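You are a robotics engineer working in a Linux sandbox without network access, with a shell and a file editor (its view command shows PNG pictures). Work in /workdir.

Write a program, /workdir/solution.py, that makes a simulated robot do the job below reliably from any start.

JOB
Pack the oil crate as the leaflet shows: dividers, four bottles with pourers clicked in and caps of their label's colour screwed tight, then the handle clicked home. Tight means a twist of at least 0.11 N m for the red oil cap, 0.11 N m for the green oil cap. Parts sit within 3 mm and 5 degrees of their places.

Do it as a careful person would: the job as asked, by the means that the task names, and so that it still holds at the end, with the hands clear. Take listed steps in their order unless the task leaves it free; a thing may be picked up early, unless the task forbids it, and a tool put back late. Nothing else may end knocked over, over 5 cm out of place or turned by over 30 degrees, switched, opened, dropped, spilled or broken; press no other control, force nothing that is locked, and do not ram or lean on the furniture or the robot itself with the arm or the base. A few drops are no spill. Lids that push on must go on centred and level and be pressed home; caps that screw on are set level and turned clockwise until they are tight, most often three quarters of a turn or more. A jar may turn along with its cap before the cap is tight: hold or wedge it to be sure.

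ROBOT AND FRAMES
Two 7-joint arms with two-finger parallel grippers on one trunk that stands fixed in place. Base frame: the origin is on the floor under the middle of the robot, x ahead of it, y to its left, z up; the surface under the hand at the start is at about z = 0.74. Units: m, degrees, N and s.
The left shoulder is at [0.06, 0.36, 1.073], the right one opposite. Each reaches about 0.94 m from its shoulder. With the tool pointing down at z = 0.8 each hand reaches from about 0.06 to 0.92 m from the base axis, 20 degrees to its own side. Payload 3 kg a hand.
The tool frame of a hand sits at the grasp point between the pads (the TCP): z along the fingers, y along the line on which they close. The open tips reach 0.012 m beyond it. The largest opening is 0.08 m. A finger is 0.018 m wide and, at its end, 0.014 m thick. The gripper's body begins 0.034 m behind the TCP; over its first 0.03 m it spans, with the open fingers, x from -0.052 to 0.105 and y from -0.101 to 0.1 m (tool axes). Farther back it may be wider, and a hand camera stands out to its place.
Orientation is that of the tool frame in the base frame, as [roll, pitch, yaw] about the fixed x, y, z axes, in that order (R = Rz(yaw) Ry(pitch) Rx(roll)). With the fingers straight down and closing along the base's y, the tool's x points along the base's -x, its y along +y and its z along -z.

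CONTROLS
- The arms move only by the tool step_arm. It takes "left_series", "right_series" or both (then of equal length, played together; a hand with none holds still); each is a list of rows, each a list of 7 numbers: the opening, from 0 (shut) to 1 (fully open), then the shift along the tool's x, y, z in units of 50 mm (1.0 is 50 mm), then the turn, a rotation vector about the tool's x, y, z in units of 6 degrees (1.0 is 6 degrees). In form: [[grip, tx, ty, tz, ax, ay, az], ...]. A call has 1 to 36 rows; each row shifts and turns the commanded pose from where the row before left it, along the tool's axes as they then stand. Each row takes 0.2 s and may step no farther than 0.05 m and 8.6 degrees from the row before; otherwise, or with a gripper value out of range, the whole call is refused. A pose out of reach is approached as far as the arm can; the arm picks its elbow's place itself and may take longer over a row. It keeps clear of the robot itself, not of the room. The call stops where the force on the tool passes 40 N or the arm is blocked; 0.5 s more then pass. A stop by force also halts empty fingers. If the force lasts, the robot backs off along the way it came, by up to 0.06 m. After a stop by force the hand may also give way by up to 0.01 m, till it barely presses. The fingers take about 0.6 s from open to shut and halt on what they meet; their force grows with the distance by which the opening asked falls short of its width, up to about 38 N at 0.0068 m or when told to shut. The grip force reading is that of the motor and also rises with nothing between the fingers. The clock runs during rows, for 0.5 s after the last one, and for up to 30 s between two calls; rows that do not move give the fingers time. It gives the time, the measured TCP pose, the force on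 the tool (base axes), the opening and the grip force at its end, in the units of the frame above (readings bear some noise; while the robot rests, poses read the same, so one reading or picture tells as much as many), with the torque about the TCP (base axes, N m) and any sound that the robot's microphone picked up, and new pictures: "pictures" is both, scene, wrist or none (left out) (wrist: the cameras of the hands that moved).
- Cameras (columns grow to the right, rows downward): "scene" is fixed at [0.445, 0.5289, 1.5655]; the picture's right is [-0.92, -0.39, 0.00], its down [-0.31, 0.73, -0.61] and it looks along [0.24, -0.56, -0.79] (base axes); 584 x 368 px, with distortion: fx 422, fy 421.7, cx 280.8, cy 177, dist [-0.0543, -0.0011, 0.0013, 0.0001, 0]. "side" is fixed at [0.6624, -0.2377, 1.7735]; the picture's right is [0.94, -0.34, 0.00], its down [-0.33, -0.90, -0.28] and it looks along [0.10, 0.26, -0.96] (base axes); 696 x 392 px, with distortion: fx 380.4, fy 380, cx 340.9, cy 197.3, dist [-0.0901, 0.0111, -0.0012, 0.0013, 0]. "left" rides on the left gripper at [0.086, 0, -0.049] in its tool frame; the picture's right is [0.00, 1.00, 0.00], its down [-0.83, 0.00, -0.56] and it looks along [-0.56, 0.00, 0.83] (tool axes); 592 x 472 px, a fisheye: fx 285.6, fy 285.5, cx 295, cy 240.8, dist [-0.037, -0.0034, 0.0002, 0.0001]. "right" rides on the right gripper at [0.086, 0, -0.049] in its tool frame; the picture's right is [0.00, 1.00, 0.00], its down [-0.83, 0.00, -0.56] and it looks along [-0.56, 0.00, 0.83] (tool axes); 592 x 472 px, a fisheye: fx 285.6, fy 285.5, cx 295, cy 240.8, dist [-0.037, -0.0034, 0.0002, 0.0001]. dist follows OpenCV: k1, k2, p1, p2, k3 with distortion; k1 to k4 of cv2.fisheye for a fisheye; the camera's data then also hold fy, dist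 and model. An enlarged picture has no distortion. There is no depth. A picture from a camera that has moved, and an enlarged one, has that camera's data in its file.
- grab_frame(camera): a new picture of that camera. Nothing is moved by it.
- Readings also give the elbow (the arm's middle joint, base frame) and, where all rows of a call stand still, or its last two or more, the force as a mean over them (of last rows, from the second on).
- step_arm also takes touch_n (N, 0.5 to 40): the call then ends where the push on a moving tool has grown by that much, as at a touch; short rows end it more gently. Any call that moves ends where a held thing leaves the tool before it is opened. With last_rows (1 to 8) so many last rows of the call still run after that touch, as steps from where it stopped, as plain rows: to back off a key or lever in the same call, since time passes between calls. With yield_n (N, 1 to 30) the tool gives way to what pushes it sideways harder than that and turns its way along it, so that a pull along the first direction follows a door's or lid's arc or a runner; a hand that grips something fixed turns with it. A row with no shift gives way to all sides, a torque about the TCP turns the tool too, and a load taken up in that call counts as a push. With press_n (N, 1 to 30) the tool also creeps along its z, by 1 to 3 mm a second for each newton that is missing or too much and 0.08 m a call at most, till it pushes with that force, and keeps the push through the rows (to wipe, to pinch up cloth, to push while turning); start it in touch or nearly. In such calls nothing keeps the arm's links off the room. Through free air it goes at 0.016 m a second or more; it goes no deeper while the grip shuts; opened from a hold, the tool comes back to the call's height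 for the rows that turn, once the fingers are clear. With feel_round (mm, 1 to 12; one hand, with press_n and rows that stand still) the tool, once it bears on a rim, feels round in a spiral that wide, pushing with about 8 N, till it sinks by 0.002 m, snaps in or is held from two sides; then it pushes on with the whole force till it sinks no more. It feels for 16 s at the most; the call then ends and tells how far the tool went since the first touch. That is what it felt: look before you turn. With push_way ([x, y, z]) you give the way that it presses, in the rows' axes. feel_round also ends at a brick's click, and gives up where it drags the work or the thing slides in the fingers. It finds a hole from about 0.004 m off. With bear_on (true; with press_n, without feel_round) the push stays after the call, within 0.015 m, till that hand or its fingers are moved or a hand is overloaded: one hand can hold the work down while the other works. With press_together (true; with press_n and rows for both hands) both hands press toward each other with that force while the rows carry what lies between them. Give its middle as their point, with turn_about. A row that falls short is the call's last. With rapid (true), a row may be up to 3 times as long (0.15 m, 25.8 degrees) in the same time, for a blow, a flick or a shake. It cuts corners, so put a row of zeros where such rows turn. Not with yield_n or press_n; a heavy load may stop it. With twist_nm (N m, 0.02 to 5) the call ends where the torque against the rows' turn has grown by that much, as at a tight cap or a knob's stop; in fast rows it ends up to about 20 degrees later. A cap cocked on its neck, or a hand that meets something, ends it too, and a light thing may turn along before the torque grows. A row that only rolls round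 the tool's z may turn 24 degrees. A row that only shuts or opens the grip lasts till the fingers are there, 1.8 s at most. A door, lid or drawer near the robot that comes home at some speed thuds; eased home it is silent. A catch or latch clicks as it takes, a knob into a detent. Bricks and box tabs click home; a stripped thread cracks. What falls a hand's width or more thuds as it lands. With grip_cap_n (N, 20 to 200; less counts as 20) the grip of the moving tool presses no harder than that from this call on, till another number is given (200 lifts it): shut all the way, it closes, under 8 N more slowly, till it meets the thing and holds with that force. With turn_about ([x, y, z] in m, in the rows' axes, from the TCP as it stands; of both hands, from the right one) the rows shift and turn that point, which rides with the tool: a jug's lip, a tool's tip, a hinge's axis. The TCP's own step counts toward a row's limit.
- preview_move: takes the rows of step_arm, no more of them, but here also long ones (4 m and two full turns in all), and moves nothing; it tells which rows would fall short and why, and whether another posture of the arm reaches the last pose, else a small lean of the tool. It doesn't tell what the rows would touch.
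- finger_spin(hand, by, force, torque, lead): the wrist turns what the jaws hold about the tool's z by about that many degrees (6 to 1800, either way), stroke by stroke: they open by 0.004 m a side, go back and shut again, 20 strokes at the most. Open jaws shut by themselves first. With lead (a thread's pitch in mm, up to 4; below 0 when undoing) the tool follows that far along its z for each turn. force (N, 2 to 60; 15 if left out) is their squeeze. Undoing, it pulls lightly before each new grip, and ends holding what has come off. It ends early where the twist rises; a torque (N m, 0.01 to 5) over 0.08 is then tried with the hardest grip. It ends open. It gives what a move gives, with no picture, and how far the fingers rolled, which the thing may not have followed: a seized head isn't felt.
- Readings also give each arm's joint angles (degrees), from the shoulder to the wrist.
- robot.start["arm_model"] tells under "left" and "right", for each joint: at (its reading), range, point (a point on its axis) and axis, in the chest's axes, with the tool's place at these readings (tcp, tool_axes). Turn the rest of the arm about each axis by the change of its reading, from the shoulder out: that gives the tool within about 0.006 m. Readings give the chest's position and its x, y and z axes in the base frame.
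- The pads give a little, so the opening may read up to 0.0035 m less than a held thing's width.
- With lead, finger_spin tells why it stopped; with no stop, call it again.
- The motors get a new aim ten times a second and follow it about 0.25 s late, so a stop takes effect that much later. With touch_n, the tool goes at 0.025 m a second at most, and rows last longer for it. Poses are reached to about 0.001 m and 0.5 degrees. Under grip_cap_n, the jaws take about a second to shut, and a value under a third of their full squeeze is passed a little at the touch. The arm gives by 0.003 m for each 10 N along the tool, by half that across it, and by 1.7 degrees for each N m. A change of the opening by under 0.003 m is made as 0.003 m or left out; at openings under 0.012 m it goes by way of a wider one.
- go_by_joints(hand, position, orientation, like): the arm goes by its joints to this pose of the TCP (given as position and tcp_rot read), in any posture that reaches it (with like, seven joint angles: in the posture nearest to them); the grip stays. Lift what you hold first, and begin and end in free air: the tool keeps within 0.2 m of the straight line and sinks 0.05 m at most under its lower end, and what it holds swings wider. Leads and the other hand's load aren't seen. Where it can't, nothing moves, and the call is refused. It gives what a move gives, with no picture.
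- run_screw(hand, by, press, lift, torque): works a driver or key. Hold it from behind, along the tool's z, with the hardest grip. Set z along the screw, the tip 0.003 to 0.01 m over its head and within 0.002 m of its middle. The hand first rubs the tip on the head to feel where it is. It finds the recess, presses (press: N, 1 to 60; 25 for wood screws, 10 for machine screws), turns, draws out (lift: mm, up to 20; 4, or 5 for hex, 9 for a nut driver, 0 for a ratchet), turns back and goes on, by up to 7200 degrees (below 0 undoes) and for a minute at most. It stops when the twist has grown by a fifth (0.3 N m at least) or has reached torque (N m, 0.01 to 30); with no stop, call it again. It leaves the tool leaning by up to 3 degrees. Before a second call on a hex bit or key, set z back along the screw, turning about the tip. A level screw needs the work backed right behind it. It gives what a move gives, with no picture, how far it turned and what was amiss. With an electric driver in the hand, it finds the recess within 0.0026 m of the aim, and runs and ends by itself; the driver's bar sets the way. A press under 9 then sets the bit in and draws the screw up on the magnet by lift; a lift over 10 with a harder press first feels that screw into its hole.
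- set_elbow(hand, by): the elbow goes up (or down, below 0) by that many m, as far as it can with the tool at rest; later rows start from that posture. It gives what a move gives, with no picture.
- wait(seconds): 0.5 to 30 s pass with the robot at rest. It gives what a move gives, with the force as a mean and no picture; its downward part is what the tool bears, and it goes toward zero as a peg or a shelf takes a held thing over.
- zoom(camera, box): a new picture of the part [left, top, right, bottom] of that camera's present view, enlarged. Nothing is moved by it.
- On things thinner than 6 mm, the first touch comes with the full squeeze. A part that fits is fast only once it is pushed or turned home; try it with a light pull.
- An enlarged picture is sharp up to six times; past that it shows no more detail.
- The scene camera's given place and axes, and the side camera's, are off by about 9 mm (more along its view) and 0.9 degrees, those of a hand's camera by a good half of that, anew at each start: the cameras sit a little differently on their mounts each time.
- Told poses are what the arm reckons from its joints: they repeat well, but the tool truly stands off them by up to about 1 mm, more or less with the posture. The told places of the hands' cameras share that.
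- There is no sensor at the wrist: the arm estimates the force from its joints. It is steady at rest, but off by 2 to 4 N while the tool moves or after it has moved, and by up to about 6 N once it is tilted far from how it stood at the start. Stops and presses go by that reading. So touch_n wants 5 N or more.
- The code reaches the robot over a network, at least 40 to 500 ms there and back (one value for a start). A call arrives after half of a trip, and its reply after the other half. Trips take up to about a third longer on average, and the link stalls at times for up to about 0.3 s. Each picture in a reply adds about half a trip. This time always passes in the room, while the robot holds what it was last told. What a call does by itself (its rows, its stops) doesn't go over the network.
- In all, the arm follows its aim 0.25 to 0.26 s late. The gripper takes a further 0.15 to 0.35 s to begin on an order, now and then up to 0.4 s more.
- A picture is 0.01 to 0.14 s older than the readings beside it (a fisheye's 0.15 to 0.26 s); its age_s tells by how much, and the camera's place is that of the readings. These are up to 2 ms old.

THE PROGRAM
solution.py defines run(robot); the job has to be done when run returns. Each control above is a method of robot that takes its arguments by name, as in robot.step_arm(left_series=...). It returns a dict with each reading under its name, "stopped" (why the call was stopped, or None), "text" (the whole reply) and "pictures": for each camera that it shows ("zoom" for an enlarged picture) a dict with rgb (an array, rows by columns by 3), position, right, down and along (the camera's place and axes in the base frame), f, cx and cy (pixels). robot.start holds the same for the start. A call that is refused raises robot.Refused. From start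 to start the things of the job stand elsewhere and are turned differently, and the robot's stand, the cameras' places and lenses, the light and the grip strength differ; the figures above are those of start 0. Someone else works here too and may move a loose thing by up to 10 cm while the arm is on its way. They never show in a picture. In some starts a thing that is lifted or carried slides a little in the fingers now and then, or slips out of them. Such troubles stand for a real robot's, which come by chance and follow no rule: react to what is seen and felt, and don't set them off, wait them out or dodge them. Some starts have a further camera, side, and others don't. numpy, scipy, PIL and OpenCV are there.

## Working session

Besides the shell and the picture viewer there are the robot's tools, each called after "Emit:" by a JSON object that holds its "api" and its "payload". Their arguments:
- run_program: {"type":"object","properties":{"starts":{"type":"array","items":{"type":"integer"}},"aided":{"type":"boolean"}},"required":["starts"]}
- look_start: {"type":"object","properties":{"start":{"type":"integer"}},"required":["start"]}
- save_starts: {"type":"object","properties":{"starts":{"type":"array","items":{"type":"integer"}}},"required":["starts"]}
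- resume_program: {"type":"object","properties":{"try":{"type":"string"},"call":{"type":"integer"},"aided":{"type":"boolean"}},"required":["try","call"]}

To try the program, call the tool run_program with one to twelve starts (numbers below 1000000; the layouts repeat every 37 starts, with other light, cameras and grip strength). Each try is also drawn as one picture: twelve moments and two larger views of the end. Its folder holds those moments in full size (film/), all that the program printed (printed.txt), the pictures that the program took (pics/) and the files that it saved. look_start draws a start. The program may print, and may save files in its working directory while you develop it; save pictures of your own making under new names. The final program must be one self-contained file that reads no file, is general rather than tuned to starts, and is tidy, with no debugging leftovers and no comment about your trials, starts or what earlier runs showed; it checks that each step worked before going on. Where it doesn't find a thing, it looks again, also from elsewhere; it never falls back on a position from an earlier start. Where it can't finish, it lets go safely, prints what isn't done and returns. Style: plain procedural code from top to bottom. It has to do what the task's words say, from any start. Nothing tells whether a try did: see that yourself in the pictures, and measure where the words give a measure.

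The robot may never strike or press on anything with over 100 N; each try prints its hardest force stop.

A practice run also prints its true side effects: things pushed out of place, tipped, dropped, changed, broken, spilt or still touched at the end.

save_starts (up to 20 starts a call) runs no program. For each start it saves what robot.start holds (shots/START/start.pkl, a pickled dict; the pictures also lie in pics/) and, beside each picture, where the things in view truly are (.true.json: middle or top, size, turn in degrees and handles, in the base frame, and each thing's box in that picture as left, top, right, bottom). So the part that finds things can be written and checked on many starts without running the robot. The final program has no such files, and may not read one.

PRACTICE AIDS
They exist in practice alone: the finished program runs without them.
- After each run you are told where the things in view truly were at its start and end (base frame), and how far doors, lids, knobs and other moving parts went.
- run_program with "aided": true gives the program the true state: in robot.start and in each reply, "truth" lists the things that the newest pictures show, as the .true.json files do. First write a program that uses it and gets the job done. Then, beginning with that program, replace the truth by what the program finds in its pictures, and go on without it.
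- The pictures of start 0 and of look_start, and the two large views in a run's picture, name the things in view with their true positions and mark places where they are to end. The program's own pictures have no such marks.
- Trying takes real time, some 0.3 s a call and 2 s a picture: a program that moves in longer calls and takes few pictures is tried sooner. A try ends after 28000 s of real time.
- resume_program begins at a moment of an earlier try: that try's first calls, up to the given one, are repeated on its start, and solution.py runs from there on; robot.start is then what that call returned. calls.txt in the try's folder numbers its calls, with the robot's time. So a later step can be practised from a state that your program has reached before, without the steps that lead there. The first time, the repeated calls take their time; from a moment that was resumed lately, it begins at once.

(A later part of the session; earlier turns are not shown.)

```bash
cd /workdir; cat src/g_plan.py
```

```text
# ---------------------------------------------------------------- choosing grips and ways

# For each family: how wide it is between the pads, and how much wider the fingers open around it.
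GRIP_WIDTH = {"crate": 0.0088, "divider": 0.005, "bottle": 0.026, "pourer": 0.013, "cap": 0.032, "handle": 0.013}
GRIP_PLAY = {"crate": 0.016, "divider": 0.018, "bottle": 0.016, "pourer": 0.014, "cap": 0.016, "handle": 0.016}
RELEASE_PLAY = 0.008

# Where along its axis a toppled thing is held, and how wide it is there.
TOPPLED_GRIP = {"pourer": (0.0105, 0.0225), "cap": (0.015, 0.032)}

STEEPEST_LEAN = 55
FINGERTIP = 0.012


def hand_boxes(opening):
    """Low and high corners of the boxes that make up the half of a hand on its +y side."""
    half = opening / 2
    return np.array([[(-0.0095, half, -0.008), (0.0095, half + 0.0145, FINGERTIP)],
                     [(-0.012, half + 0.004, -0.034), (0.012, half + 0.026, -0.008)],
                     [(-0.026, 0, -0.105), (0.026, 0.103, -0.034)],
                     [(-0.053, 0, -0.09), (0.106, 0.017, -0.034)],
                     [(-0.05, 0, -0.2), (0.05, 0.105, -0.105)]])


def hand_points(opening, step):
    half = np.vstack([grid(*[np.linspace(a, b, int((b - a) / step) + 2) for a, b in box.T])
                      for box in hand_boxes(opening)])
    return np.vstack([half, half * (1, -1, 1)])


HAND_CORNERS = hand_points(0.04, 1)


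def obstacles(*ignored):
    """Points of all that stands around, and the thing to which each belongs."""
    things = [thing for thing in world.things
              if not (thing.holder or thing in ignored or thing.seat and world.crate.holder)]
    clouds = [world.fixtures] + [cloud_of(thing) for thing in things]
    return np.vstack(clouds), np.repeat(np.array([None] + things), [len(cloud) for cloud in clouds])


def is_toppled(thing):
    """Tells of a small part whether it lies; one hand can stand it up."""
    return is_round(thing) and tilt_of(thing.pose) > 20


def has_fallen(thing):
    """Tells of a big part whether it lies; it takes both hands to bring it upright."""
    return not is_round(thing) and (slant_of if thing.kind == "divider" else tilt_of)(thing.pose) > 20


def can_park(thing):
    return thing is not None and not thing.seat and family(thing) in ("bottle", "pourer", "cap")


def gaps_to_hand(local, opening):
    """Distances from the hand of points that are given in the tool's axes."""
    boxes, local = hand_boxes(opening)[:, :, None], np.c_[local[:, 0], abs(local[:, 1]), local[:, 2]]
    return np.linalg.norm(np.maximum(boxes[:, 0] - local, local - boxes[:, 1]).clip(0), axis=2).min(0)


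def off_middle(hand, tool):
    return abs(angles_of(hand, tool)[0] - middle_yaw(hand, tool[:3, 3]))


def rate(hand, tool, opening, around):
    """The cost of a tool pose, and the loose things that would have to make way for it."""
    spare, twist = spare_reach(hand, tool), off_middle(hand, tool)
    if spare < 0.004 or twist > 150 or SIDE[hand] * tool[1, 3] < -0.25 or tilt_of(tool) < 180 - STEEPEST_LEAN:
        return np.inf, set()
    corners = apply(tool, HAND_CORNERS)
    if (corners[:, 2] - level_at(corners)).min() < 0.0005:
        return np.inf, set()
    points, owners = around
    local = apply(inverse(tool), points)
    near = (abs(local[:, :2]).max(1) < 0.13) & (local[:, 2] < 0.03)
    gaps = gaps_to_hand(local[near], opening)
    blockers = set(filter(can_park, set(owners[near][gaps < 0.004])))
    gap = gaps[[owner not in blockers for owner in owners[near]] if blockers else ...].min(initial=1)
    if gap < 0.001:
        return np.inf, set()
    cost = ramp(gap, 0.016, 0.004) + 6 * ramp(gap, 0.004, 0.001) + ramp(spare, 0.02, 0.004) + 0.4 * (twist / 150) ** 2
    return cost + 3 * len(blockers), blockers


def way_to_hold(hold, width, cost=0.0, lean=np.eye(4), rest=np.eye(4), slack=0.003):
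    """The tool's pose in a thing's axes; the thing may follow a lean of the tool, and may be put down at a slant."""
    return SimpleNamespace(hold=hold, width=width, cost=cost, lean=lean, rest=rest, slack=slack)


def toppled_holds(thing):
    """Holds from the side of the thing's top, each with the least slant at which it can then be put down."""
    (height, width), tilt = TOPPLED_GRIP[family(thing)], tilt_of(thing.pose)
    upward = thing.pose[2, :3]
    spins = [bearing(-upward)] if tilt < 170 else range(0, 360, 30)
    slants = sorted(turn[1] + more for turn, _, _ in RESTS[thing.kind] for more in range(0, 32, 2))
    rests = [resting(thing.kind, (0, slant, 0)) for slant in slants if slant < tilt - 20]
    ways = []
    for spin, pitch, yaw, beyond in grid(spins, span(54, 3), (0, 180), (0, 0.003, 0.006)):
        hold = frame((0, 0, height), (0, pitch - tilt, 0)) @ tool_pose((0, 0, beyond), yaw)
        rest = next((rest for rest in rests if apply(rest @ hold, HAND_CORNERS)[:, 2].min() > 0.002), None)
        if rest is not None:
            spun = upright(0, 0, 0, spin)
            steepest = max(abs(pitch), abs(pitch - tilt + tilt_of(rest)))
            cost = 0.15 * tilt_of(rest) + 0.02 * steepest + 50 * beyond
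            ways.append(way_to_hold(spun @ hold, width, cost, rest=rest @ inverse(spun)))
    return ways


def rough_holds(thing):
    """Steeply leaning holds on a small part, which serve only to carry it, as it rests, to a place with more room."""
    middle, ways = apply(thing.pose, TOPPLED_GRIP[family(thing)][0] * UP), []
    rest = shifted(thing.pose, -vec(*middle[:2], cloud_of(thing)[:, 2].min()))
    for yaw, pitch, beyond in grid(range(0, 360, 15), span(48, 8), (0, 0.004, 0.008)):
        tool = tool_pose(middle, yaw) @ frame(turn=(0, pitch, 0)) @ frame((0, 0, -beyond))
        width = np.ptp(cloud_of(thing) @ tool[:3, 1])
        askew = abs(np.sin(2 * np.arccos(np.clip(thing.pose[:3, 2] @ tool[:3, 1], -1, 1))))
        cost = 0.03 * abs(pitch) + 150 * beyond + 2 * askew
        ways.append(way_to_hold(inverse(thing.pose) @ tool, width, cost, rest=rest, slack=0.35 * width))
    return ways


def pinches(thing):
    """Holds across the width of a big part that lies, which leave its top free for the other hand."""
    if family(thing) == "divider":
        sites = [(frame((along, 0, 0.028), (side, 0, 0)), 0.056) for side, along in grid((90, -90), (-0.046, 0.046))]
        beyonds, pitches, rolls = (0.006, 0.0105, 0.012), span(15, 15), span(18, 3)
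    elif family(thing) == "bottle":
        sites = [(upright(0, 0, 0.05 + along, side) @ frame(turn=(0, 90, 0)), 0.058 if side % 90 else 0.046)
                 for side, along in grid(range(0, 360, 45), span(0.03, 0.015))]
        beyonds, pitches, rolls = (0, 0.006, 0.012), span(45, 15), [0]
    else:
        sites = [(frame((leg, 0, 0.08 + along), (side, 0, 0)) @ upright(0, 0, 0, 90), 0.0055)
                 for leg, side, along in grid((-0.06325, 0.06325), (90, -90), span(0.03, 0.015))]
        sites += [(frame((leg * 0.06325, 0, along), (0, leg * turn, 0)), 0.018) for leg in (1, -1)
                  for along, turn in ((0.08, 90), (0.05, 90), (0.02, 90), (0.02, 127), (0.02, 135))]
        beyonds, pitches, rolls = (0, 0.005, 0.009), span(15, 15), [0]
    ways = []
    for (site, width), beyond, pitch, roll in product(sites, beyonds, pitches, rolls):
        turned = site @ frame(turn=(roll, pitch, 0))
        if abs((thing.pose @ turned)[2, 1]) < (0.08 if roll else 0.4) and tilt_of(thing.pose @ turned) < STEEPEST_LEAN:
            sunk, across = width * np.sin(np.radians(abs(roll))) / 2, width * np.cos(np.radians(roll))
            cost = 150 * beyond + 0.04 * abs(pitch) + 0.1 * abs(roll)
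            for yaw in (0, 180):
                hold = turned @ tool_pose((0, 0, beyond - sunk), yaw)
                ways.append(way_to_hold(hold, across, cost, slack=0.25 * width + 0.002))
    return ways


def divider_holds(thing):
    """Holds on the upper edge; a standing divider has play in its stand and follows a slight roll of the tool."""
    fallen, ways = has_fallen(thing), []
    edges, rolls = ((0, 180), [0]) if fallen else ([180 * (tilt_of(thing.pose) > 90)], span(14, 2))
    for edge, along, yaw, roll in grid(edges, (0, -0.016, 0.016, -0.028, 0.028), (0, 180), rolls):
        hold = frame((0, 0, 0.028), (edge, 0, 0)) @ tool_pose((along, 0, 0.019), yaw)
        lean = frame((0, 0, 0.041), (roll, 0, 0)) @ frame((0, 0, -0.041))
        if fallen or abs((thing.pose @ hold @ lean)[2, 1]) < np.sin(np.radians(7)):
            ways.append(way_to_hold(hold, GRIP_WIDTH["divider"], 60 * abs(along) + 0.3 * abs(roll), lean))
    return ways


def holds(thing):
    width = GRIP_WIDTH[family(thing)]
    if is_toppled(thing):
        return toppled_holds(thing)
    if family(thing) == "crate":
        return [way_to_hold(upright(0, 0, 0, side) @ tool_pose((0.0556, along, 0.058), yaw), width)
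                for side, along, yaw in grid(range(0, 360, 90), (-0.027, 0.027), (90, -90))]
    if family(thing) == "divider":
        return divider_holds(thing)
    if family(thing) == "handle":
        return [way_to_hold(tool_pose((0, 0, 0.15), yaw, (roll, 0, 0)), width, 0.15 * abs(roll))
                for yaw, roll in grid((0, 180), span(24, 3))]
    height = {"bottle": 0.121, "pourer": 0.0265, "cap": 0.027}[family(thing)]
    return [way_to_hold(tool_pose((0, 0, height + 0.00012 * abs(pitch)), yaw) @ frame(turn=(0, pitch, 0)),
                        width, 0.6 * abs(pitch))
            for yaw, pitch in grid(range(0, 360, 15), span(14, 7))]


def failures_near(hand, pick):
    """The cost of trying again what went wrong before."""
    return 3 * sum(hand == other and apart(pick, failed) < 0.02 and np.linalg.norm(turn_of(inverse(pick) @ failed)) < 25
                   for other, failed in world.failed_picks)


def reachable(hand, thing, ways):
    """Those of the ways that are open to this hand where the thing rests, cheapest first."""
    around, options = obstacles(thing), []
    for way in sorted(ways, key=lambda way: way.cost):
        if options and way.cost > min(option.cost for option in options) + 4:
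            break
        pick = thing.pose @ way.hold @ way.lean
        cost, blockers = rate(hand, pick, way.width + GRIP_PLAY[family(thing)], around)
        cost += failures_near(hand, pick)
        if cost < np.inf:
            options.append(amended(way, cost=way.cost + cost, hand=hand, thing=thing, pick=pick,
                                   blockers=blockers, passing=None))
    return sorted(options, key=lambda option: option.cost)


def hands_clear(pinch, way, leeway):
    """Tells whether both hands can hold one thing in these ways, and whether each can draw back from there."""
    points = hand_points(way.width + leeway, 0.012)
    between = inverse(pinch.hold) @ way.hold
    apart_by = [frame((0, 0, back)) @ between for back in (0, 0.03, 0.06)]
    apart_by += [between @ frame((0, 0, -back)) for back in (0.03, 0.06)]
    return all(gaps_to_hand(apply(pose, points), pinch.width + leeway).min() > 0.007 for pose in apart_by)


def meeting_pose(thing, holds_of, most_twist, most_lean):
    """The pose at which both hands can hold a thing, each leaning in from its own side; or None."""
    left, right = [holds_of[hand] for hand in HANDS]
    turn = Rotation.align_vectors([-UP, (0, -1, 0)], [left[:3, 2] + right[:3, 2], left[:3, 2] - right[:3, 2]])[0]
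    vee = frame(turn=turn.as_rotvec(degrees=True)) @ frame(-(left[:3, 3] + right[:3, 3]) / 2)
    points = np.vstack([SHAPES[thing.kind].cloud, apply(left, HAND_CORNERS), apply(right, HAND_CORNERS)])
    height = max(1.02, TABLE + 0.19 - apply(vee, points)[:, 2].min())
    for yaw in sorted(span(40, 20), key=abs):
        pose = upright(min(tray[0, 3] for tray in world.trays) - 0.06, 0, height, yaw) @ vee
        if all(off_middle(hand, pose @ hold) < most_twist and spare_reach(hand, pose @ hold) > 0.02
               and tilt_of(pose @ hold) > 180 - most_lean for hand, hold in holds_of.items()):
            return pose
    return None


def passed_on(hand, thing):
    """The ways in which this hand can get a fallen thing from the other one, which pinches it as it lies."""
    giver, options = OTHER[hand], []
    first_steps = reachable(giver, thing, pinches(thing))[:40]
    for way in [way for way in holds(thing) if way.cost < 2]:
        for (strain, most_twist, most_lean), pinch in product(((4, 110, 50), (8, 135, 50), (16, 135, 70)), first_steps):
            meeting = meeting_pose(thing, {giver: pinch.hold, hand: way.hold}, most_twist, most_lean)
            if meeting is not None and hands_clear(pinch, way, GRIP_PLAY[family(thing)]):
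                options.append(amended(way, cost=strain + pinch.cost + way.cost, hand=hand, thing=thing,
                                       pick=pinch.pick, blockers=pinch.blockers, passing=pinch, meeting=meeting))
                break
    return options


def pick_options(hand, thing, ways_to_hold=holds):
    """The ways in which this hand can come to hold the thing, cheapest first."""
    options = reachable(hand, thing, ways_to_hold(thing))[:4 if is_round(thing) else 30]
    return sorted(options + (passed_on(hand, thing) if has_fallen(thing) else []), key=lambda option: option.cost)


def all_pick_options(thing, ways_to_hold=holds):
    options = [option for hand in HANDS for option in pick_options(hand, thing, ways_to_hold)]
    return sorted(options, key=lambda option: option.cost)


def turned_away(thing, pose):
    """The cost of laying a small part down with its top away from the robot, where it is hard to take again."""
    if not is_round(thing) or tilt_of(pose) < 45:
        return 0
    return abs(wrap(bearing(pose[:3, 2]) - bearing(-pose[:3, 3]))) / 30


def plan_move(options, targets, ignored=()):
    """The cheapest pick together with a way to put the thing at one of the target poses, or None."""
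    best = None
    for option in options:
        hand, around = option.hand, obstacles(option.thing, *ignored)
        for target in targets:
            if best and option.cost >= best.cost:
                break
            put = target @ option.rest @ option.hold
            cost, blockers = rate(hand, put, option.width + RELEASE_PLAY, around)
            cost += option.cost + abs(angles_of(hand, put)[0] - angles_of(hand, option.pick)[0]) / 900
            cost += turned_away(option.thing, target @ option.rest)
            if cost < (best.cost if best else np.inf):
                blockers |= option.blockers
                best = amended(option, cost=cost, blockers=blockers, target=target @ option.rest, put=put)
    return best


def turned_alike(pose, step):
    return [pose @ upright(0, 0, 0, yaw) for yaw in range(0, 360, step)]


def within_reach(hand, tool):
    toward = heading(bearing(SHOULDER[hand] - tool[:3, 3]))
    while spare_reach(hand, tool) < 0.004:
        tool = shifted(tool, 0.003 * toward)
    return tool


def route_down(hand, goal):
    """Poses that lead to a goal close by: level till over it, then down."""
    return [shifted(goal, max(0, world.aim[hand][2, 3] - goal[2, 3]) * UP), goal]


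def skyline(points, spread):
    """A function that tells how far given points lie below the highest of these points within the spread."""
    origin = vec(AREA[0][0] - 0.3, AREA[1][0] - 0.3)
    heights = np.full((260, 400), TRAY, np.float32)

    def cells(places):
        return tuple(np.clip(((places[:, :2] - origin) / 0.005).astype(int), 0, np.array(heights.shape) - 1).T)

    np.maximum.at(heights, cells(points), points[:, 2])
    heights = cv2.dilate(heights, cv2.getStructuringElement(cv2.MORPH_ELLIPSE, (2 * round(spread / 0.005) + 1,) * 2))
    return lambda places: heights[cells(places)] - places[:, 2]


def route(hand, goal):
    """Poses that lead to the goal: up, across above all that stands between, and down."""
    start, held, depth_of = world.aim[hand], held_by(hand), skyline(obstacles()[0], 0.02)
    body = hand_points(max(width_of(hand), world.opening[hand]), 0.015)
    if held:
        body = np.vstack([body, apply(held.grip, SHAPES[held.kind].cloud) + 0.012 * UP])
    top = max(start[2, 3], goal[2, 3])
    for pose in [start] + steps_between(hand, start, goal, 0.015):
        top = max(top, pose[2, 3] + 0.015 + depth_of(apply(pose, body)).max())
    corners = [shifted(pose, (top - pose[2, 3]) * UP) for pose in (start, goal) if top > pose[2, 3] + 0.001]
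    return [within_reach(hand, corner) for corner in corners] + [goal]


def lying_flat(thing):
    """The pose of a fallen part once it has sunk flat on the table."""
    sides = [thing.pose[:3, :3] @ heading(side) for side in range(90, 450, 90 if family(thing) == "bottle" else 180)]
    middle = middle_of(thing)
    pose = frame(middle, turn_between(max(sides, key=lambda side: side[2]), UP)) @ shifted(thing.pose, -middle)
    return shifted(pose, (TABLE - apply(pose, SHAPES[thing.kind].cloud)[:, 2].min()) * UP)


def slides(thing):
    """Straight ways along which a fallen part can slide to where it can be pinched, each with its cost and blockers."""
    points, owners = around = obstacles(thing)
    loose = np.array([can_park(owner) for owner in owners])
    depth_of, cloud, flat = skyline(points[~loose], 0.005), cloud_of(thing), Thing(thing.kind, lying_flat(thing))
    level_pinches = [pinch for pinch in pinches(flat) if tilt_of(flat.pose @ pinch.hold) > 179]
    for direction, length in grid(range(0, 360, 20), np.arange(0.02, 0.17, 0.02)):
        way = length * heading(direction)
        swept = [cloud + part * way for part in np.linspace(0, 1, 12)]
        snags = [(depth_of(places) > 0.006).sum() for places in swept]
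        end = Thing(thing.kind, shifted(flat.pose, way + (level_at(middle_of(flat) + way) - TABLE) * UP))
        if room_at(cloud_of(end)).min() < 0.003 or depth_of(cloud_of(end)).max() > 0.006:
            continue
        cost, blockers = min((rate(hand, end.pose @ pinch.hold, pinch.width + GRIP_PLAY[family(thing)], around)
                              for hand in HANDS for pinch in level_pinches), key=lambda rating: rating[0])
        met = set(owners[loose][cKDTree(np.vstack(swept)[:, :2]).query(points[loose, :2])[0] < 0.01])
        cost += 15 * length + 3 * len(met - blockers) + 100 * (max(snags) - snags[0]) / len(cloud)
        if cost < np.inf:
            yield SimpleNamespace(cost=cost, blockers=blockers | met, way=way, end=end, swept=np.vstack(swept))


def plan_slide(thing):
    """The cheapest way to slide a fallen part to open ground under shut fingers, or None."""
    around, best, middle = obstacles(thing), None, middle_of(thing)
    spots = middle + 0.6 * (cloud_of(thing)[::len(cloud_of(thing)) // 16] - middle)
    spots[:, 2] += skyline(cloud_of(thing), 0.01)(spots) + FINGERTIP
    for slide in sorted(slides(thing), key=lambda slide: slide.cost)[:6]:
        for hand, spot, yaw in product(HANDS, spots, range(0, 360, 30)):
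            last = vec(*(spot + slide.way)[:2], cloud_of(slide.end)[:, 2].max() + FINGERTIP)
            tools = [tool_pose(place, yaw) for place in np.linspace(spot, last, 4)]
            cost = slide.cost + 30 * np.linalg.norm((spot - middle)[:2]) + failures_near(hand, tools[0])
            blockers = slide.blockers
            for tool in tools:
                if cost < (best.cost if best else np.inf):
                    more, in_the_way = rate(hand, tool, 0, around)
                    cost, blockers = cost + more - 3 * len(in_the_way & blockers), blockers | in_the_way
            if cost < (best.cost if best else np.inf):
                best = amended(slide, cost=cost, blockers=blockers, hand=hand, thing=thing, width=0,
                               pick=tools[0], put=tools[-1], passing=None)
    return best
```

```bash
cd /workdir; cat src/i_job.py
```

```text
# ---------------------------------------------------------------- taking and putting

NOTHING = np.zeros((1, 3))


def way_back(tool):
    """A direction in which to draw back from a hold: along the fingers, and upward as far as their gap allows."""
    return (UP - tool[2, 1] * tool[:3, 1] - tool[:3, 2]) / 2


def close_on(plan, back):
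    """Brings the open fingers over the last stretch to a thing, and shuts them on it."""
    hand, thing = plan.hand, plan.thing
    pick = thing.pose @ plan.hold @ plan.lean
    move_exactly(hand, shifted(pick, back))
    if feel(hand, -back, 8):
        raise Trouble(f"the hand met something on its way to the {thing.kind}")
    set_opening(hand, 0)
    if abs(width_of(hand) - plan.width) > plan.slack:
        raise Trouble(f"the fingers didn't close well on the {thing.kind}")
    miss = inverse(tool_of(hand)) @ pick
    thing.grip = frame(miss[:3, 3] * (1, 0, 1), turn_of(miss) * (0, 1, 0)) @ inverse(plan.hold)
    thing.holder, world.held_width[hand] = hand, plan.width


def pick_up(plan):
    hand, thing = plan.hand, plan.thing
    make_way_for(hand)
    world.failed_picks.append((hand, plan.pick))
    world.opening[hand] = min(plan.width + GRIP_PLAY[family(thing)], FULL_OPENING)
    view = look(hand, *route(hand, shifted(plan.pick, 0.04 * way_back(plan.pick))))
    if thing.seat and thing.seat.done:
        check_crate(view)
    elif not locate(thing, [enlarge(view, cloud_of(thing)) if is_round(thing) else view], 0.008, 6, 0.0003):
        raise Trouble(f"the {thing.kind} isn't where it was")
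    thing.origin = thing.pose
    close_on(plan, 0.028 * way_back(plan.pick))
    world.failed_picks.pop()


def pass_on(plan):
    """Holds a pinched thing out to the other hand, which takes it by its top; the empty hand then draws back.

    The giving hand's picture isn't used for a bottle, whose foot fills it.
    """
    giver, hand, thing = plan.passing.hand, plan.hand, plan.thing
    lift(giver, 0.025)
    view = look(giver, *route(giver, plan.meeting @ plan.passing.hold))
    views = [] if family(thing) == "bottle" else [view]
    world.busy.add(hand)
    world.opening[hand] = plan.width + GRIP_PLAY[family(thing)]
    try:
        for back in (0.12, 0.05):
            if not measure_grip(thing, views + [look(hand, thing.pose @ plan.hold @ frame((0, 0, -back)))], "pinch"):
                raise Trouble(f"the {thing.kind} can't be made out in the fingers")
        close_on(plan, -0.028 * (thing.pose @ plan.hold)[:3, 2])
    finally:
        for empty in filter(lambda either: not held_by(either), HANDS):
            set_opening(empty, width_of(empty) + RELEASE_PLAY)
            move(empty, world.aim[empty] @ frame((0, 0, -0.08)), stride=0.02)
    make_way_for(hand)


def take(plan):
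    pick_up(plan.passing or plan)
    if plan.passing:
        pass_on(plan)


def let_go(hand, thing, pose):
    """Opens the fingers around a thing that now rests at this pose, and draws back."""
    thing.holder = None
    relocate(thing, pose)
    set_opening(hand, world.held_width[hand] + RELEASE_PLAY)
    move(hand, shifted(world.aim[hand], 0.045 * way_back(world.aim[hand])), stride=0.02)


def set_down(plan):
    """Carries the held thing to a free place and stands it there, or as nearly as the hand can."""
    hand, thing, righted = plan.hand, plan.thing, is_toppled(plan.thing)
    lift(hand, 0.025)
    view = look(hand, *route(hand, shifted(plan.put, 0.012 * UP)))
    if righted:
        lowest = min(cloud_of(thing)[:, 2].min(), apply(tool_of(hand), HAND_CORNERS)[:, 2].min() - 0.001)
        feel(hand, (level_at(plan.target[:3, 3]) + 0.0005 - lowest) * UP, 6)
        let_go(hand, thing, thing.pose)
        inspect(thing)
        return
    if family(thing) in GRIP_RANGES and measure_grip(thing, [view, enlarge(view, cloud_of(thing))]):
        move(hand, shifted(plan.target @ inverse(thing.grip), 0.008 * UP))
    feel(hand, -0.02 * UP, 6)
    let_go(hand, thing, plan.target)
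    if not locate(thing, [look(hand)], 0.008, 8, 0.0003):
        raise Trouble(f"the {thing.kind} doesn't stand where it was put")


def free_places(thing, needed):
    """Poses at which a loose thing can stand clear of the points that are needed for other work, best first."""
    model = SHAPES[thing.kind]
    radius = np.linalg.norm(model.cloud[:, :2], axis=1).max() + 0.02 * is_toppled(thing)
    spots = thing.pose[:3, 3] + grid(span(0.5, 0.01), span(0.5, 0.01), [0])
    spots = spots[(room_at(spots) > radius + 0.005) & (from_shoulders(spots).min(0) < 0.78)]

    def distance_to(points):
        return cKDTree(points[:, :2]).query(spots[:, :2])[0] - radius

    others = distance_to(np.vstack([cloud_of(other) for other in world.things if other is not thing]))
    wanted = distance_to(np.vstack([cloud_of(other) for other in world.things
                                    if family(other) in ("crate", "divider", "handle")]))
    cost = 3 * np.linalg.norm(spots - thing.pose[:3, 3], axis=1) + ramp(others, 0.04, 0.01) + ramp(wanted, 0.11, 0.04)
    cost += 2 * ramp(from_shoulders(spots).min(0), 0.72, 0.78)
    if is_toppled(thing):
        cost += 3 * ramp(others, 0.1, 0.01) + ramp(room_at(spots), 0.06, 0.03)
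    cost[(others < 0.01) | (distance_to(needed[needed[:, 2] < TRAY + model.high[2] + 0.01]) < 0.018)] = np.inf
    while cost.min(initial=np.inf) < np.inf:
        best = spots[cost.argmin()]
        yield upright(*best[:2], level_at(best))
        cost[np.linalg.norm(spots - best, axis=1) < 0.035] = np.inf


def room_to_pick(plan):
    first = plan.passing or plan
    return apply(first.pick, hand_points(first.width + GRIP_PLAY[family(plan.thing)], 0.008))


def can_take(plan):
    """Asks the robot whether its arms can do a pick and the put that follows."""
    first = plan.passing or plan
    make_way_for(first.hand)
    ways = {first.hand: route(first.hand, first.pick)}
    for step in (plan.passing, plan) if plan.passing else ():
        ways.setdefault(step.hand, []).append(plan.meeting @ step.hold)
    ways[plan.hand] += [shifted(plan.put, 0.1 * UP), plan.put]
    return all(can_reach(hand, *poses) for hand, poses in ways.items())


def park(thing, needed=NOTHING, depth=0):
    """Stands a loose thing clear of the points that are needed for other work; tells whether anything was moved."""
    for ways_to_hold in (holds, rough_holds) if is_round(thing) else (holds,):
        options = all_pick_options(thing, ways_to_hold)[:4 if is_round(thing) else 12]
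        unblocked = [option for option in options if not option.blockers]
        if options and not unblocked and depth < 2:
            also_needed = np.vstack([needed, room_to_pick(options[0])])
            if any(park(other, also_needed, depth + 1) for other in options[0].blockers):
                return True
        for place in free_places(thing, needed) if unblocked else ():
            plan = plan_move(unblocked, turned_alike(place, 20))
            if plan and not plan.blockers and can_take(plan):
                take(plan)
                set_down(plan)
                return True
    return False


def clear_way(plan, needed=NOTHING):
    """Parks one of the things that stand in the way of a plan; tells whether it could."""
    needed = np.vstack([needed, room_to_pick(plan), apply(plan.put, hand_points(plan.width + RELEASE_PLAY, 0.008))])
    return any(park(thing, needed) for thing in sorted(plan.blockers, key=lambda thing: -SHAPES[thing.kind].high[2]))


def slide_clear(thing):
    """Does one step toward sliding a fallen part to where it can be pinched; tells whether it could."""
    plan = plan_slide(thing)
    if not plan or plan.blockers:
        return plan and clear_way(plan, plan.swept)
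    hand = plan.hand
    make_way_for(hand)
    world.failed_picks.append((hand, plan.pick))
    world.opening[hand] = 0
    if not locate(thing, [look(hand, *route(hand, shifted(plan.pick, 0.04 * UP)))], 0.008, 6, 0.0003):
        raise Trouble(f"the {thing.kind} isn't where it was")
    feel(hand, -0.055 * UP, 6)
    play({hand: still(hand, 2) + rows_through(hand, [shifted(world.aim[hand], plan.way)], 0.005)}, press_n=8)
    thing.pose = plan.end.pose
    look_over_table()
    return True


# ---------------------------------------------------------------- getting ready

LONGEST_DRAW = 0.045
CRATE_FOOTPRINT = np.vstack([grid(span(0.06, 0.01), span(0.06, 0.01), [0]),
                             grid([-0.071, 0.071], span(0.015, 0.015), [0])])


def stand_up_toppled():
    """Does one step toward standing up the small parts that lie; tells whether a step was done."""
    return any(park(thing) for thing in world.things if is_toppled(thing))


def draw_tray_closer():
    """If the far divider is out of reach, draws its tray a little closer by the near one; tells whether it did."""
    dividers = [thing for thing in loose_things() if thing.kind == "divider"]
    if len(dividers) < 2 or world.tray_drawn:
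        return False
    near, far = sorted(dividers, key=lambda thing: thing.pose[0, 3])
    toward = heading(180 + wrap(yaw_of(near.pose) + 90, 180))
    picks = [far.pose @ way.hold @ way.lean for way in holds(far) if way.cost < 2.3]
    way = next((way for way in np.arange(0, LONGEST_DRAW, 0.002) for pick in picks
                if spare_reach("left", shifted(pick, way * toward)) > 0.006), LONGEST_DRAW)
    if way < 0.003:
        return False
    way = min(way + 0.01, LONGEST_DRAW)
    plan = plan_move(all_pick_options(near), [shifted(near.pose, way * toward)], [far])
    if not plan:
        return False
    tray = min(world.trays, key=lambda tray: apart(tray, near.pose))
    swept = apply(shifted(tray, way * toward), grid(*[span(half, 0.005) for half in TRAY_HALF + 0.01], [0]))
    swept = swept[off_tray(swept) > 0]
    plan.blockers |= {thing for thing in world.things if can_park(thing) and off_tray(middle_of(thing)) > 0
                      and cKDTree(swept[:, :2]).query(cloud_of(thing)[:, :2])[0].min() < 0.004}
    if plan.blockers:
        return clear_way(plan, swept)
    take(plan)
    world.tray_drawn = True
    world.stands = [(shifted(pose, way * toward) if apart(pose, near.pose) < 0.1 else pose, *size)
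                    for pose, *size in world.stands]
    move(plan.hand, plan.put, stride=0.002)
    let_go(plan.hand, near, plan.target)
    for thing in world.things:
        if thing is not near and (abs(apply(inverse(tray), middle_of(thing))[:2]) < TRAY_HALF).all():
            thing.pose = shifted(thing.pose, way * toward)
    look_over_table()
    return True


def farther_shoulder(places):
    return from_shoulders(places).max(0)


def gaps_to_crate(pose):
    """How far each loose thing would be from the crate at this pose."""
    local = apply(inverse(pose), [middle_of(thing) for thing in loose_things()])
    return (abs(local[:, :2]) - (0.07, 0.06)).max(1) - [1.2 * SHAPES[thing.kind].high[1] for thing in loose_things()]


def bring_crate_closer():
    """Does one step toward standing the crate where both hands reach all of it; tells whether one was needed."""
    crate = world.crate
    now = farther_shoulder(crate.pose[:3, 3])
    if now < 0.75 or any(seat.part and seat.kind != "divider" for seat in world.seats):
        return False
    places = crate.pose[:3, 3] + grid(span(0.25, 0.01), span(0.25, 0.01), [0])
    places = places[(room_at(places) > 0.06) & (off_tray(places) > 0) & (farther_shoulder(places) < now - 0.015)]
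    choices = []
    for place in places:
        for turn in span(45, 15):
            target = upright(*place[:2], TABLE, yaw_of(crate.pose) + turn)
            room = room_at(apply(target, CRATE_FOOTPRINT)).min()
            if room > 0.005:
                gaps = gaps_to_crate(target)
                cost = 120 * max(0, farther_shoulder(place) - 0.73) + abs(turn) / 60 + ramp(room, 0.02, 0.005)
                cost += 2 * apart(target, crate.pose) + (2 * (gaps < 0.01) + ramp(gaps, 0.035, 0.01)).sum()
                choices.append((cost, target, {thing for thing, gap in zip(loose_things(), gaps) if gap < 0.01}))
    options = all_pick_options(crate)
    for cost, target, in_the_way in sorted(choices, key=lambda choice: choice[0])[:20]:
        plan = plan_move(options, [target], in_the_way)
        if plan and all(map(can_park, in_the_way)) and cost < 120 * (now - 0.73):
            plan.blockers |= in_the_way
            if plan.blockers:
                return clear_way(plan, apply(target, CRATE_FOOTPRINT))
            take(plan)
            set_down(plan)
            return True
    return False


def cost_of_drag(way):
    """How badly the crate would stand after a straight drag; infinite if something is in its way."""
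    poses = [shifted(world.crate.pose, part * way) for part in np.linspace(0, 1, 5)]
    rooms = np.array([room_at(apply(pose, CRATE_FOOTPRINT)).min() for pose in poses])
    gaps = np.array([gaps_to_crate(pose) for pose in poses])
    if (rooms < min(rooms[0], 0.005)).any() or rooms[-1] == 0 or (gaps < gaps[0].clip(max=0.008)).any():
        return np.inf
    too_far = max(0, farther_shoulder(poses[-1][:3, 3]) - 0.75)
    return 120 * too_far + 5 * ramp(gaps[-1], 0.06, 0).sum() + 10 * np.linalg.norm(way)


def drag_crate():
    """Drags the loaded crate by an uncapped bottle, into reach and away from loose parts; tells whether it could."""
    packed = [thing for thing in world.things if thing not in loose_things()]
    bottles = [seat.below.below.part for seat in world.seats if "cap" in seat.kind and not seat.part]
    options = {bottle: all_pick_options(bottle) for bottle in bottles if bottle}
    ways = sorted(grid(span(0.12, 0.01), span(0.12, 0.01), [0]), key=cost_of_drag)
    for way in [way for way in ways[:30] if cost_of_drag(way) < cost_of_drag(0 * way) - 1]:
        plans = [plan_move([option for option in own if abs(option.pick[:3, 1] @ way) > 0.8 * np.linalg.norm(way)],
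                           [shifted(bottle.pose, way)], packed) for bottle, own in options.items()]
        plans = [plan for plan in plans if plan and not plan.blockers]
        if plans:
            plan = min(plans, key=lambda plan: plan.cost - 1000 * way @ (plan.pick - world.crate.pose)[:3, 3])
            take(plan)
            plan.thing.holder = None
            move(plan.hand, shifted(world.aim[plan.hand], way), stride=0.004)
            let_go(plan.hand, world.crate, shifted(world.crate.pose, way))
            look_over_table()
            return True
    return False


# ---------------------------------------------------------------- packing

# For each family: how far above its seat it begins to go in, from how much higher the seat is looked at,
# how far above the seat it may come to rest before it is made fast, and how often it is tried.
ENTRY = {"divider": 0.058, "bottle": 0.058, "pourer": 0.008, "cap": 0.0145, "handle": 0.024}
LOOK_FROM = {"divider": 0.02, "bottle": 0.015, "pourer": 0.022, "cap": 0.036, "handle": 0.015}
RESTS_WITHIN = {"divider": 0.003, "bottle": 0.004, "pourer": 0.005, "cap": 0.0115, "handle": 0.007}
ATTEMPTS = {"divider": 4, "bottle": 4, "pourer": 6, "cap": 8, "handle": 4}

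# Where the attempts aim, in the tool's axes, from the measured place.
FEELING_ROUND = np.array([(0, 0), (1.2, 0), (-1.2, 0), (0, 0), (0, 1), (0, -1), (2.4, 0), (-2.4, 0)]) / 1000

# A part that has gone in this deep is let go and looked at: it may have slid in the fingers and be home already.
SURELY_IN = 0.036

# In N m: well above the 0.11 that counts as tight.
CAP_TWIST = 0.28


def make_seats():
    """Where each part belongs, in the order of the leaflet: in the crate's axes, or in those of the part below."""
    def seat(kind, pose, stage, below=None):
        return SimpleNamespace(kind=kind, pose=pose, stage=stage, below=below, part=None, done=False, by_feel=False)

    seats = [seat("divider", upright(0, 0, 0.008), 0),
             seat("divider", upright(0, 0, 0.064, 90) @ frame(turn=(180, 0, 0)), 1)]
    for x in (-0.02725, 0.02725):
        for y, colour in ((-0.02725, "green"), (0.02725, "red")):
            bottle = seat(colour + " bottle", upright(x, y, 0.008), 2)
            pourer = seat("pourer", upright(0, 0, 0.12), 3, bottle)
            seats += [bottle, pourer, seat(colour + " cap", upright(0, 0, -0.004), 4, pourer)]
    return sorted(seats + [seat("handle", upright(0, 0, 0.036), 5)], key=lambda seat: seat.stage)


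def plan_packing(seats):
    """The cheapest way to fill one of the seats, or to go on with a part that is in its seat but not yet fast."""
    plans = []
    for thing in world.things:
        fitting = [seat for seat in seats
                   if seat.kind == thing.kind and (seat.part is thing or not (seat.part or thing.seat))]
        for hand in HANDS if fitting and not is_toppled(thing) else ():
            options = pick_options(hand, thing)
            for seat in fitting:
                beneath = [parent_of(seat), parent_of(seat.below)] if seat.below else []
                plan = plan_move(options, turned_alike(seat_pose(seat), 15 if is_round(thing) else 180), beneath)
                if plan:
                    plan.seat, plan.turn = seat, inverse(seat_pose(seat)) @ plan.target
                    plans.append(plan)
    return min(plans, key=lambda plan: plan.cost + 0.5 * (plan.hand not in world.busy), default=None)


def aim_of(plan):
    """The tool pose that brings the held part to its seat, as both were last measured."""
    return seat_pose(plan.seat) @ plan.turn @ inverse(plan.thing.grip)


def measure_both(plan, view):
    """Measures the held part and its seat in the same pictures, so that the camera's errors cancel.

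    A part that isn't made out is taken afresh; if that doesn't help, it is felt into its seat as it was gripped.
    """
    thing, parent = plan.thing, parent_of(plan.seat)
    check_crate(view)
    if family(thing) not in GRIP_RANGES:
        return
    views = [view, enlarge(view, np.vstack([cloud_of(thing), cloud_in(plan.seat)]))]
    if not measure_grip(thing, views) and not plan.seat.by_feel:
        plan.seat.by_feel = True
        raise Trouble(f"the {thing.kind} can't be made out in the fingers")
    if parent is not world.crate:
        relocate(parent, shifted(parent.pose, seat_pose(parent.seat)[:3, 3] - parent.pose[:3, 3]))
        locate(parent, views, 0.0025, 2, 0.0001)


def height_over(hand, goal):
    return tool_of(hand)[2, 3] - goal[2, 3]


def nudge_down(hand, goal, height):
    """Pushes lightly toward a height over the goal, and wiggles if resisted; tells whether the tool got there."""
    play({hand: rows_through(hand, [shifted(goal, height * UP)], 0.003)})
    if is_held_up(hand):
        wiggle(hand)
    return not is_held_up(hand)


def push_down(hand, goal, rests_within, wiggles=5):
    """Feels down toward the goal, with a wiggle where the part sticks; tells whether it got there."""
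    for wiggles_left in range(wiggles, -1, -1):
        feel(hand, -(height_over(hand, goal) + 0.008) * UP, 6)
        if height_over(hand, goal) < rests_within:
            return True
        if not (wiggles_left and nudge_down(hand, goal, height_over(hand, goal) - 0.003)):
            break
    return False


def ease_in(hand, goal, entry, rests_within):
    """Lowers the held part into a narrow place; tells whether it went all the way.

    A divider that sticks after the first stretch is only turning in the fingers, so it isn't wiggled further.
    """
    sort = family(held_by(hand))
    if sort == "cap":
        feel(hand, -(height_over(hand, goal) + 0.002) * UP, 6)
        return height_over(hand, goal) < rests_within
    if feel(hand, (entry + 0.004 - height_over(hand, goal)) * UP, 8):
        return False
    return (all(nudge_down(hand, goal, max(entry - depth, rests_within)) for depth in (0.003, 0.006))
            and push_down(hand, goal, rests_within, 5 * (sort != "divider")))


def lower_into_seat(plan):
    hand, kind = plan.hand, family(plan.thing)
    over = (ENTRY[kind] + LOOK_FROM[kind]) * UP
    packed = np.vstack([cloud_of(thing) for thing in world.things if thing.seat or thing is world.crate])
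    lift(hand, 0.025)
    clear = shifted(aim_of(plan), (packed[:, 2].max() + 0.03 - cloud_in(plan.seat)[:, 2].min()) * UP)
    check_crate(look(hand, *route(hand, within_reach(hand, clear))))
    for aside in FEELING_ROUND[:ATTEMPTS[kind]]:
        measure_both(plan, look(hand, *route_down(hand, shifted(aim_of(plan), over))))
        goal = aim_of(plan) @ frame((*aside, 0))
        move_exactly(hand, shifted(goal, over))
        if ease_in(hand, goal, ENTRY[kind], RESTS_WITHIN[kind]):
            return
        depth = ENTRY[kind] - height_over(hand, goal)
        if depth > SURELY_IN:
            return
        move(hand, shifted(goal, over), stride=0.02)
        if kind == "divider" and depth > 0.004:
            break
    raise Trouble(f"the {plan.thing.kind} won't go in")


def click_home(hand):
    """Presses the held part into its seat; tells whether it was heard to click."""
    return any("snap" in play({hand: still(hand, 10)}, press_n=30)["text"] for _ in range(2))


def twists_hard(hand, turn):
    """Turns the gripped cap slowly, bearing down on it so that the crate stays put; tells whether the twist rose."""
    reply = play({hand: still(hand, 3) + turning(hand, 3, turn // 3)}, press_n=20, twist_nm=CAP_TWIST)
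    return "torque" in (reply["stopped"] or "")


def screw_tight(hand):
    """Runs the held cap down its three turns of thread; tells whether it was found tight twice at one angle.

    The bottle turns along till it wedges in its cell, so it is turned back toward the middle of that play.
    """
    x, y, _ = world.aim[hand][:3, 3]
    play({hand: turning(hand, 7, 4)}, press_n=5)
    held_by(hand).holder = None
    call("finger_spin", hand=hand, by=930, torque=CAP_TWIST, lead=3)
    for _ in range(5):
        place = vec(x, y, tool_of(hand)[2, 3])
        set_opening(hand, GRIP_WIDTH["cap"] + RELEASE_PLAY)
        move(hand, tool_pose(place, middle_yaw(hand, place) + 50))
        set_opening(hand, 0)
        if twists_hard(hand, 99):
            play({hand: turning(hand, -1.5, 2)})
            if twists_hard(hand, 12):
                play({hand: turning(hand, -0.9, 2)})
                return True
    return False


def is_home(hand, seat):
    """Looks at a part that was just let go; tells whether it sits right in its seat."""
    view = look(hand)
    if family(seat.part) == "divider":
        place, (yaw, _) = world.aim[hand][:3, 3] + 0.045 * UP, angles_of(hand, world.aim[hand])
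        across = tool_pose(place, yaw + np.copysign(70, middle_yaw(hand, place) - yaw))
        views = [view, look(hand, *route(hand, across))]
    else:
        views = [view, enlarge(view, cloud_of(seat.part))]
    if family(seat.part) == "cap":
        about_cap = frame(tool_of(hand)[:3, 3])
        ranges, spreads = (0.003, 0.003, 0, 0, 0, 24), (0.003, 0.003, 0.0005, 0, 0, 4)
        relocate(world.crate, fit_pose(world.crate, [view], ranges, spreads, about_cap)[0])
    check_crate(view)
    if family(seat.part) == "divider" and hangs_cocked(seat.part, views):
        return False
    if not locate(seat.part, views, 0.004, 4, 0.003):
        raise Trouble(f"the {seat.kind} isn't seen in its place")
    miss = middle_of(seat.part) - apply(seat_pose(seat), SHAPES[seat.kind].middle)
    if np.linalg.norm(miss[:2]) > 0.005 or miss[2] > 0.003:
        return False
    relocate(seat.part, shifted(seat.part.pose, -miss[2] * UP))
    return True


def pack(plan):
    hand, thing, seat = plan.hand, plan.thing, plan.seat
    again = seat.part is thing
    take(plan)
    if not again:
        lower_into_seat(plan)
        thing.seat, seat.part = seat, thing
    if family(thing) == "cap":
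        fast = tilt_of(tool_of(hand)) > 178.5 and screw_tight(hand)
    elif family(thing) in ("pourer", "handle"):
        fast = click_home(hand) or again
    else:
        fast = not again or push_down(hand, aim_of(plan), RESTS_WITHIN[family(thing)])
    height = 0 if fast else max(0, height_over(hand, aim_of(plan)))
    let_go(hand, thing, shifted(seat_pose(seat) @ plan.turn, height * UP))
    seat.done = is_home(hand, seat) and fast
    if again and not seat.done:
        raise Trouble(f"the {thing.kind} isn't fast in its place")


def make_packable(thing):
    """Does one step toward bringing a loose part to where it can be taken for packing; tells whether it could."""
    if has_fallen(thing):
        return can_park(thing) and park(thing) or slide_clear(thing)
    return can_park(thing) and not is_toppled(thing) and not all_pick_options(thing) and park(thing)


def work_on(seats):
    """Does the next thing that brings one of these seats closer to being done."""
    if stand_up_toppled() or draw_tray_closer() or bring_crate_closer():
        return
    plan = plan_packing([seat for seat in seats if seat.part] or seats)
    if plan and not plan.blockers:
        pack(plan)
    elif not (plan and clear_way(plan) or any(map(make_packable, world.things)) or drag_crate()):
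        raise Trouble(f"no way is found to pack a {seats[0].kind}")


def put_back(thing):
    """Returns a held thing to where it was taken; if it was turned upright since, it is stood on a free place."""
    hand, around = thing.holder, obstacles()
    rest = resting(thing.kind, (180 * (thing.grip[2, 2] > 0), 0, 0))
    targets = [thing.origin]
    if tilt_of(thing.origin @ inverse(thing.grip)) < 180 - STEEPEST_LEAN:
        targets = [target @ rest for place in free_places(thing, NOTHING) for target in turned_alike(place, 30)]
    costs = [rate(hand, target @ inverse(thing.grip), world.held_width[hand], around)[0] for target in targets]
    target = targets[np.argmin(np.round(costs))]
    goal, entry = target @ inverse(thing.grip), STANDS[thing.kind][1] - 0.005 if thing.kind in STANDS else 0.002
    make_way_for(hand)
    move(hand, *route(hand, shifted(goal, (entry + 0.03) * UP)))
    ease_in(hand, goal, entry, 0.002)
    let_go(hand, thing, target)


def free_hands():
    for hand in HANDS:
        if held_by(hand):
            put_back(held_by(hand))
        elif world.opening[hand] == 0:
            set_opening(hand, width_of(hand) + RELEASE_PLAY)


def clear_hands():
    for hand in HANDS:
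        send_home(hand)


# ---------------------------------------------------------------- the whole job

MOST_STEPS = 90
MOST_TROUBLES = 10


def begin(robot):
    world.robot, world.reading = robot, dict(robot.start)
    world.aim = {hand: tool_of(hand) for hand in HANDS}
    world.mount = {hand: NOMINAL_MOUNT for hand in HANDS}
    world.wood = {hand: np.zeros(3, np.float32) for hand in HANDS}
    world.opening = {hand: FULL_OPENING for hand in HANDS}
    world.held_width, world.busy = {}, set()
    world.things, world.trays, world.stands, world.crate = [], [], [], None
    world.fixtures, world.tray_drawn, world.failed_picks, world.dropped = NOTHING, False, [], []
    world.seats = make_seats()


def run(robot):
    begin(robot)
    must_look, troubles = True, 0
    for _ in range(MOST_STEPS):
        if not open_seats() or troubles == MOST_TROUBLES:
            break
        try:
            if must_look:
                free_hands()
                look_over_table()
            must_look = False
            work_on(open_seats())
        except (Trouble, robot.Refused) as trouble:
            print(f"Trouble: {trouble}.")
            must_look, troubles = True, troubles + 1
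    for last_step in (free_hands, free_hands, clear_hands):
        try:
            last_step()
        except (Trouble, robot.Refused) as trouble:
            print(f"Trouble: {trouble}.")
    undone = [seat.kind for seat in world.seats if not seat.done]
    print("Not done: " + ", ".join(undone) + "." if undone else "The crate is packed.")
```

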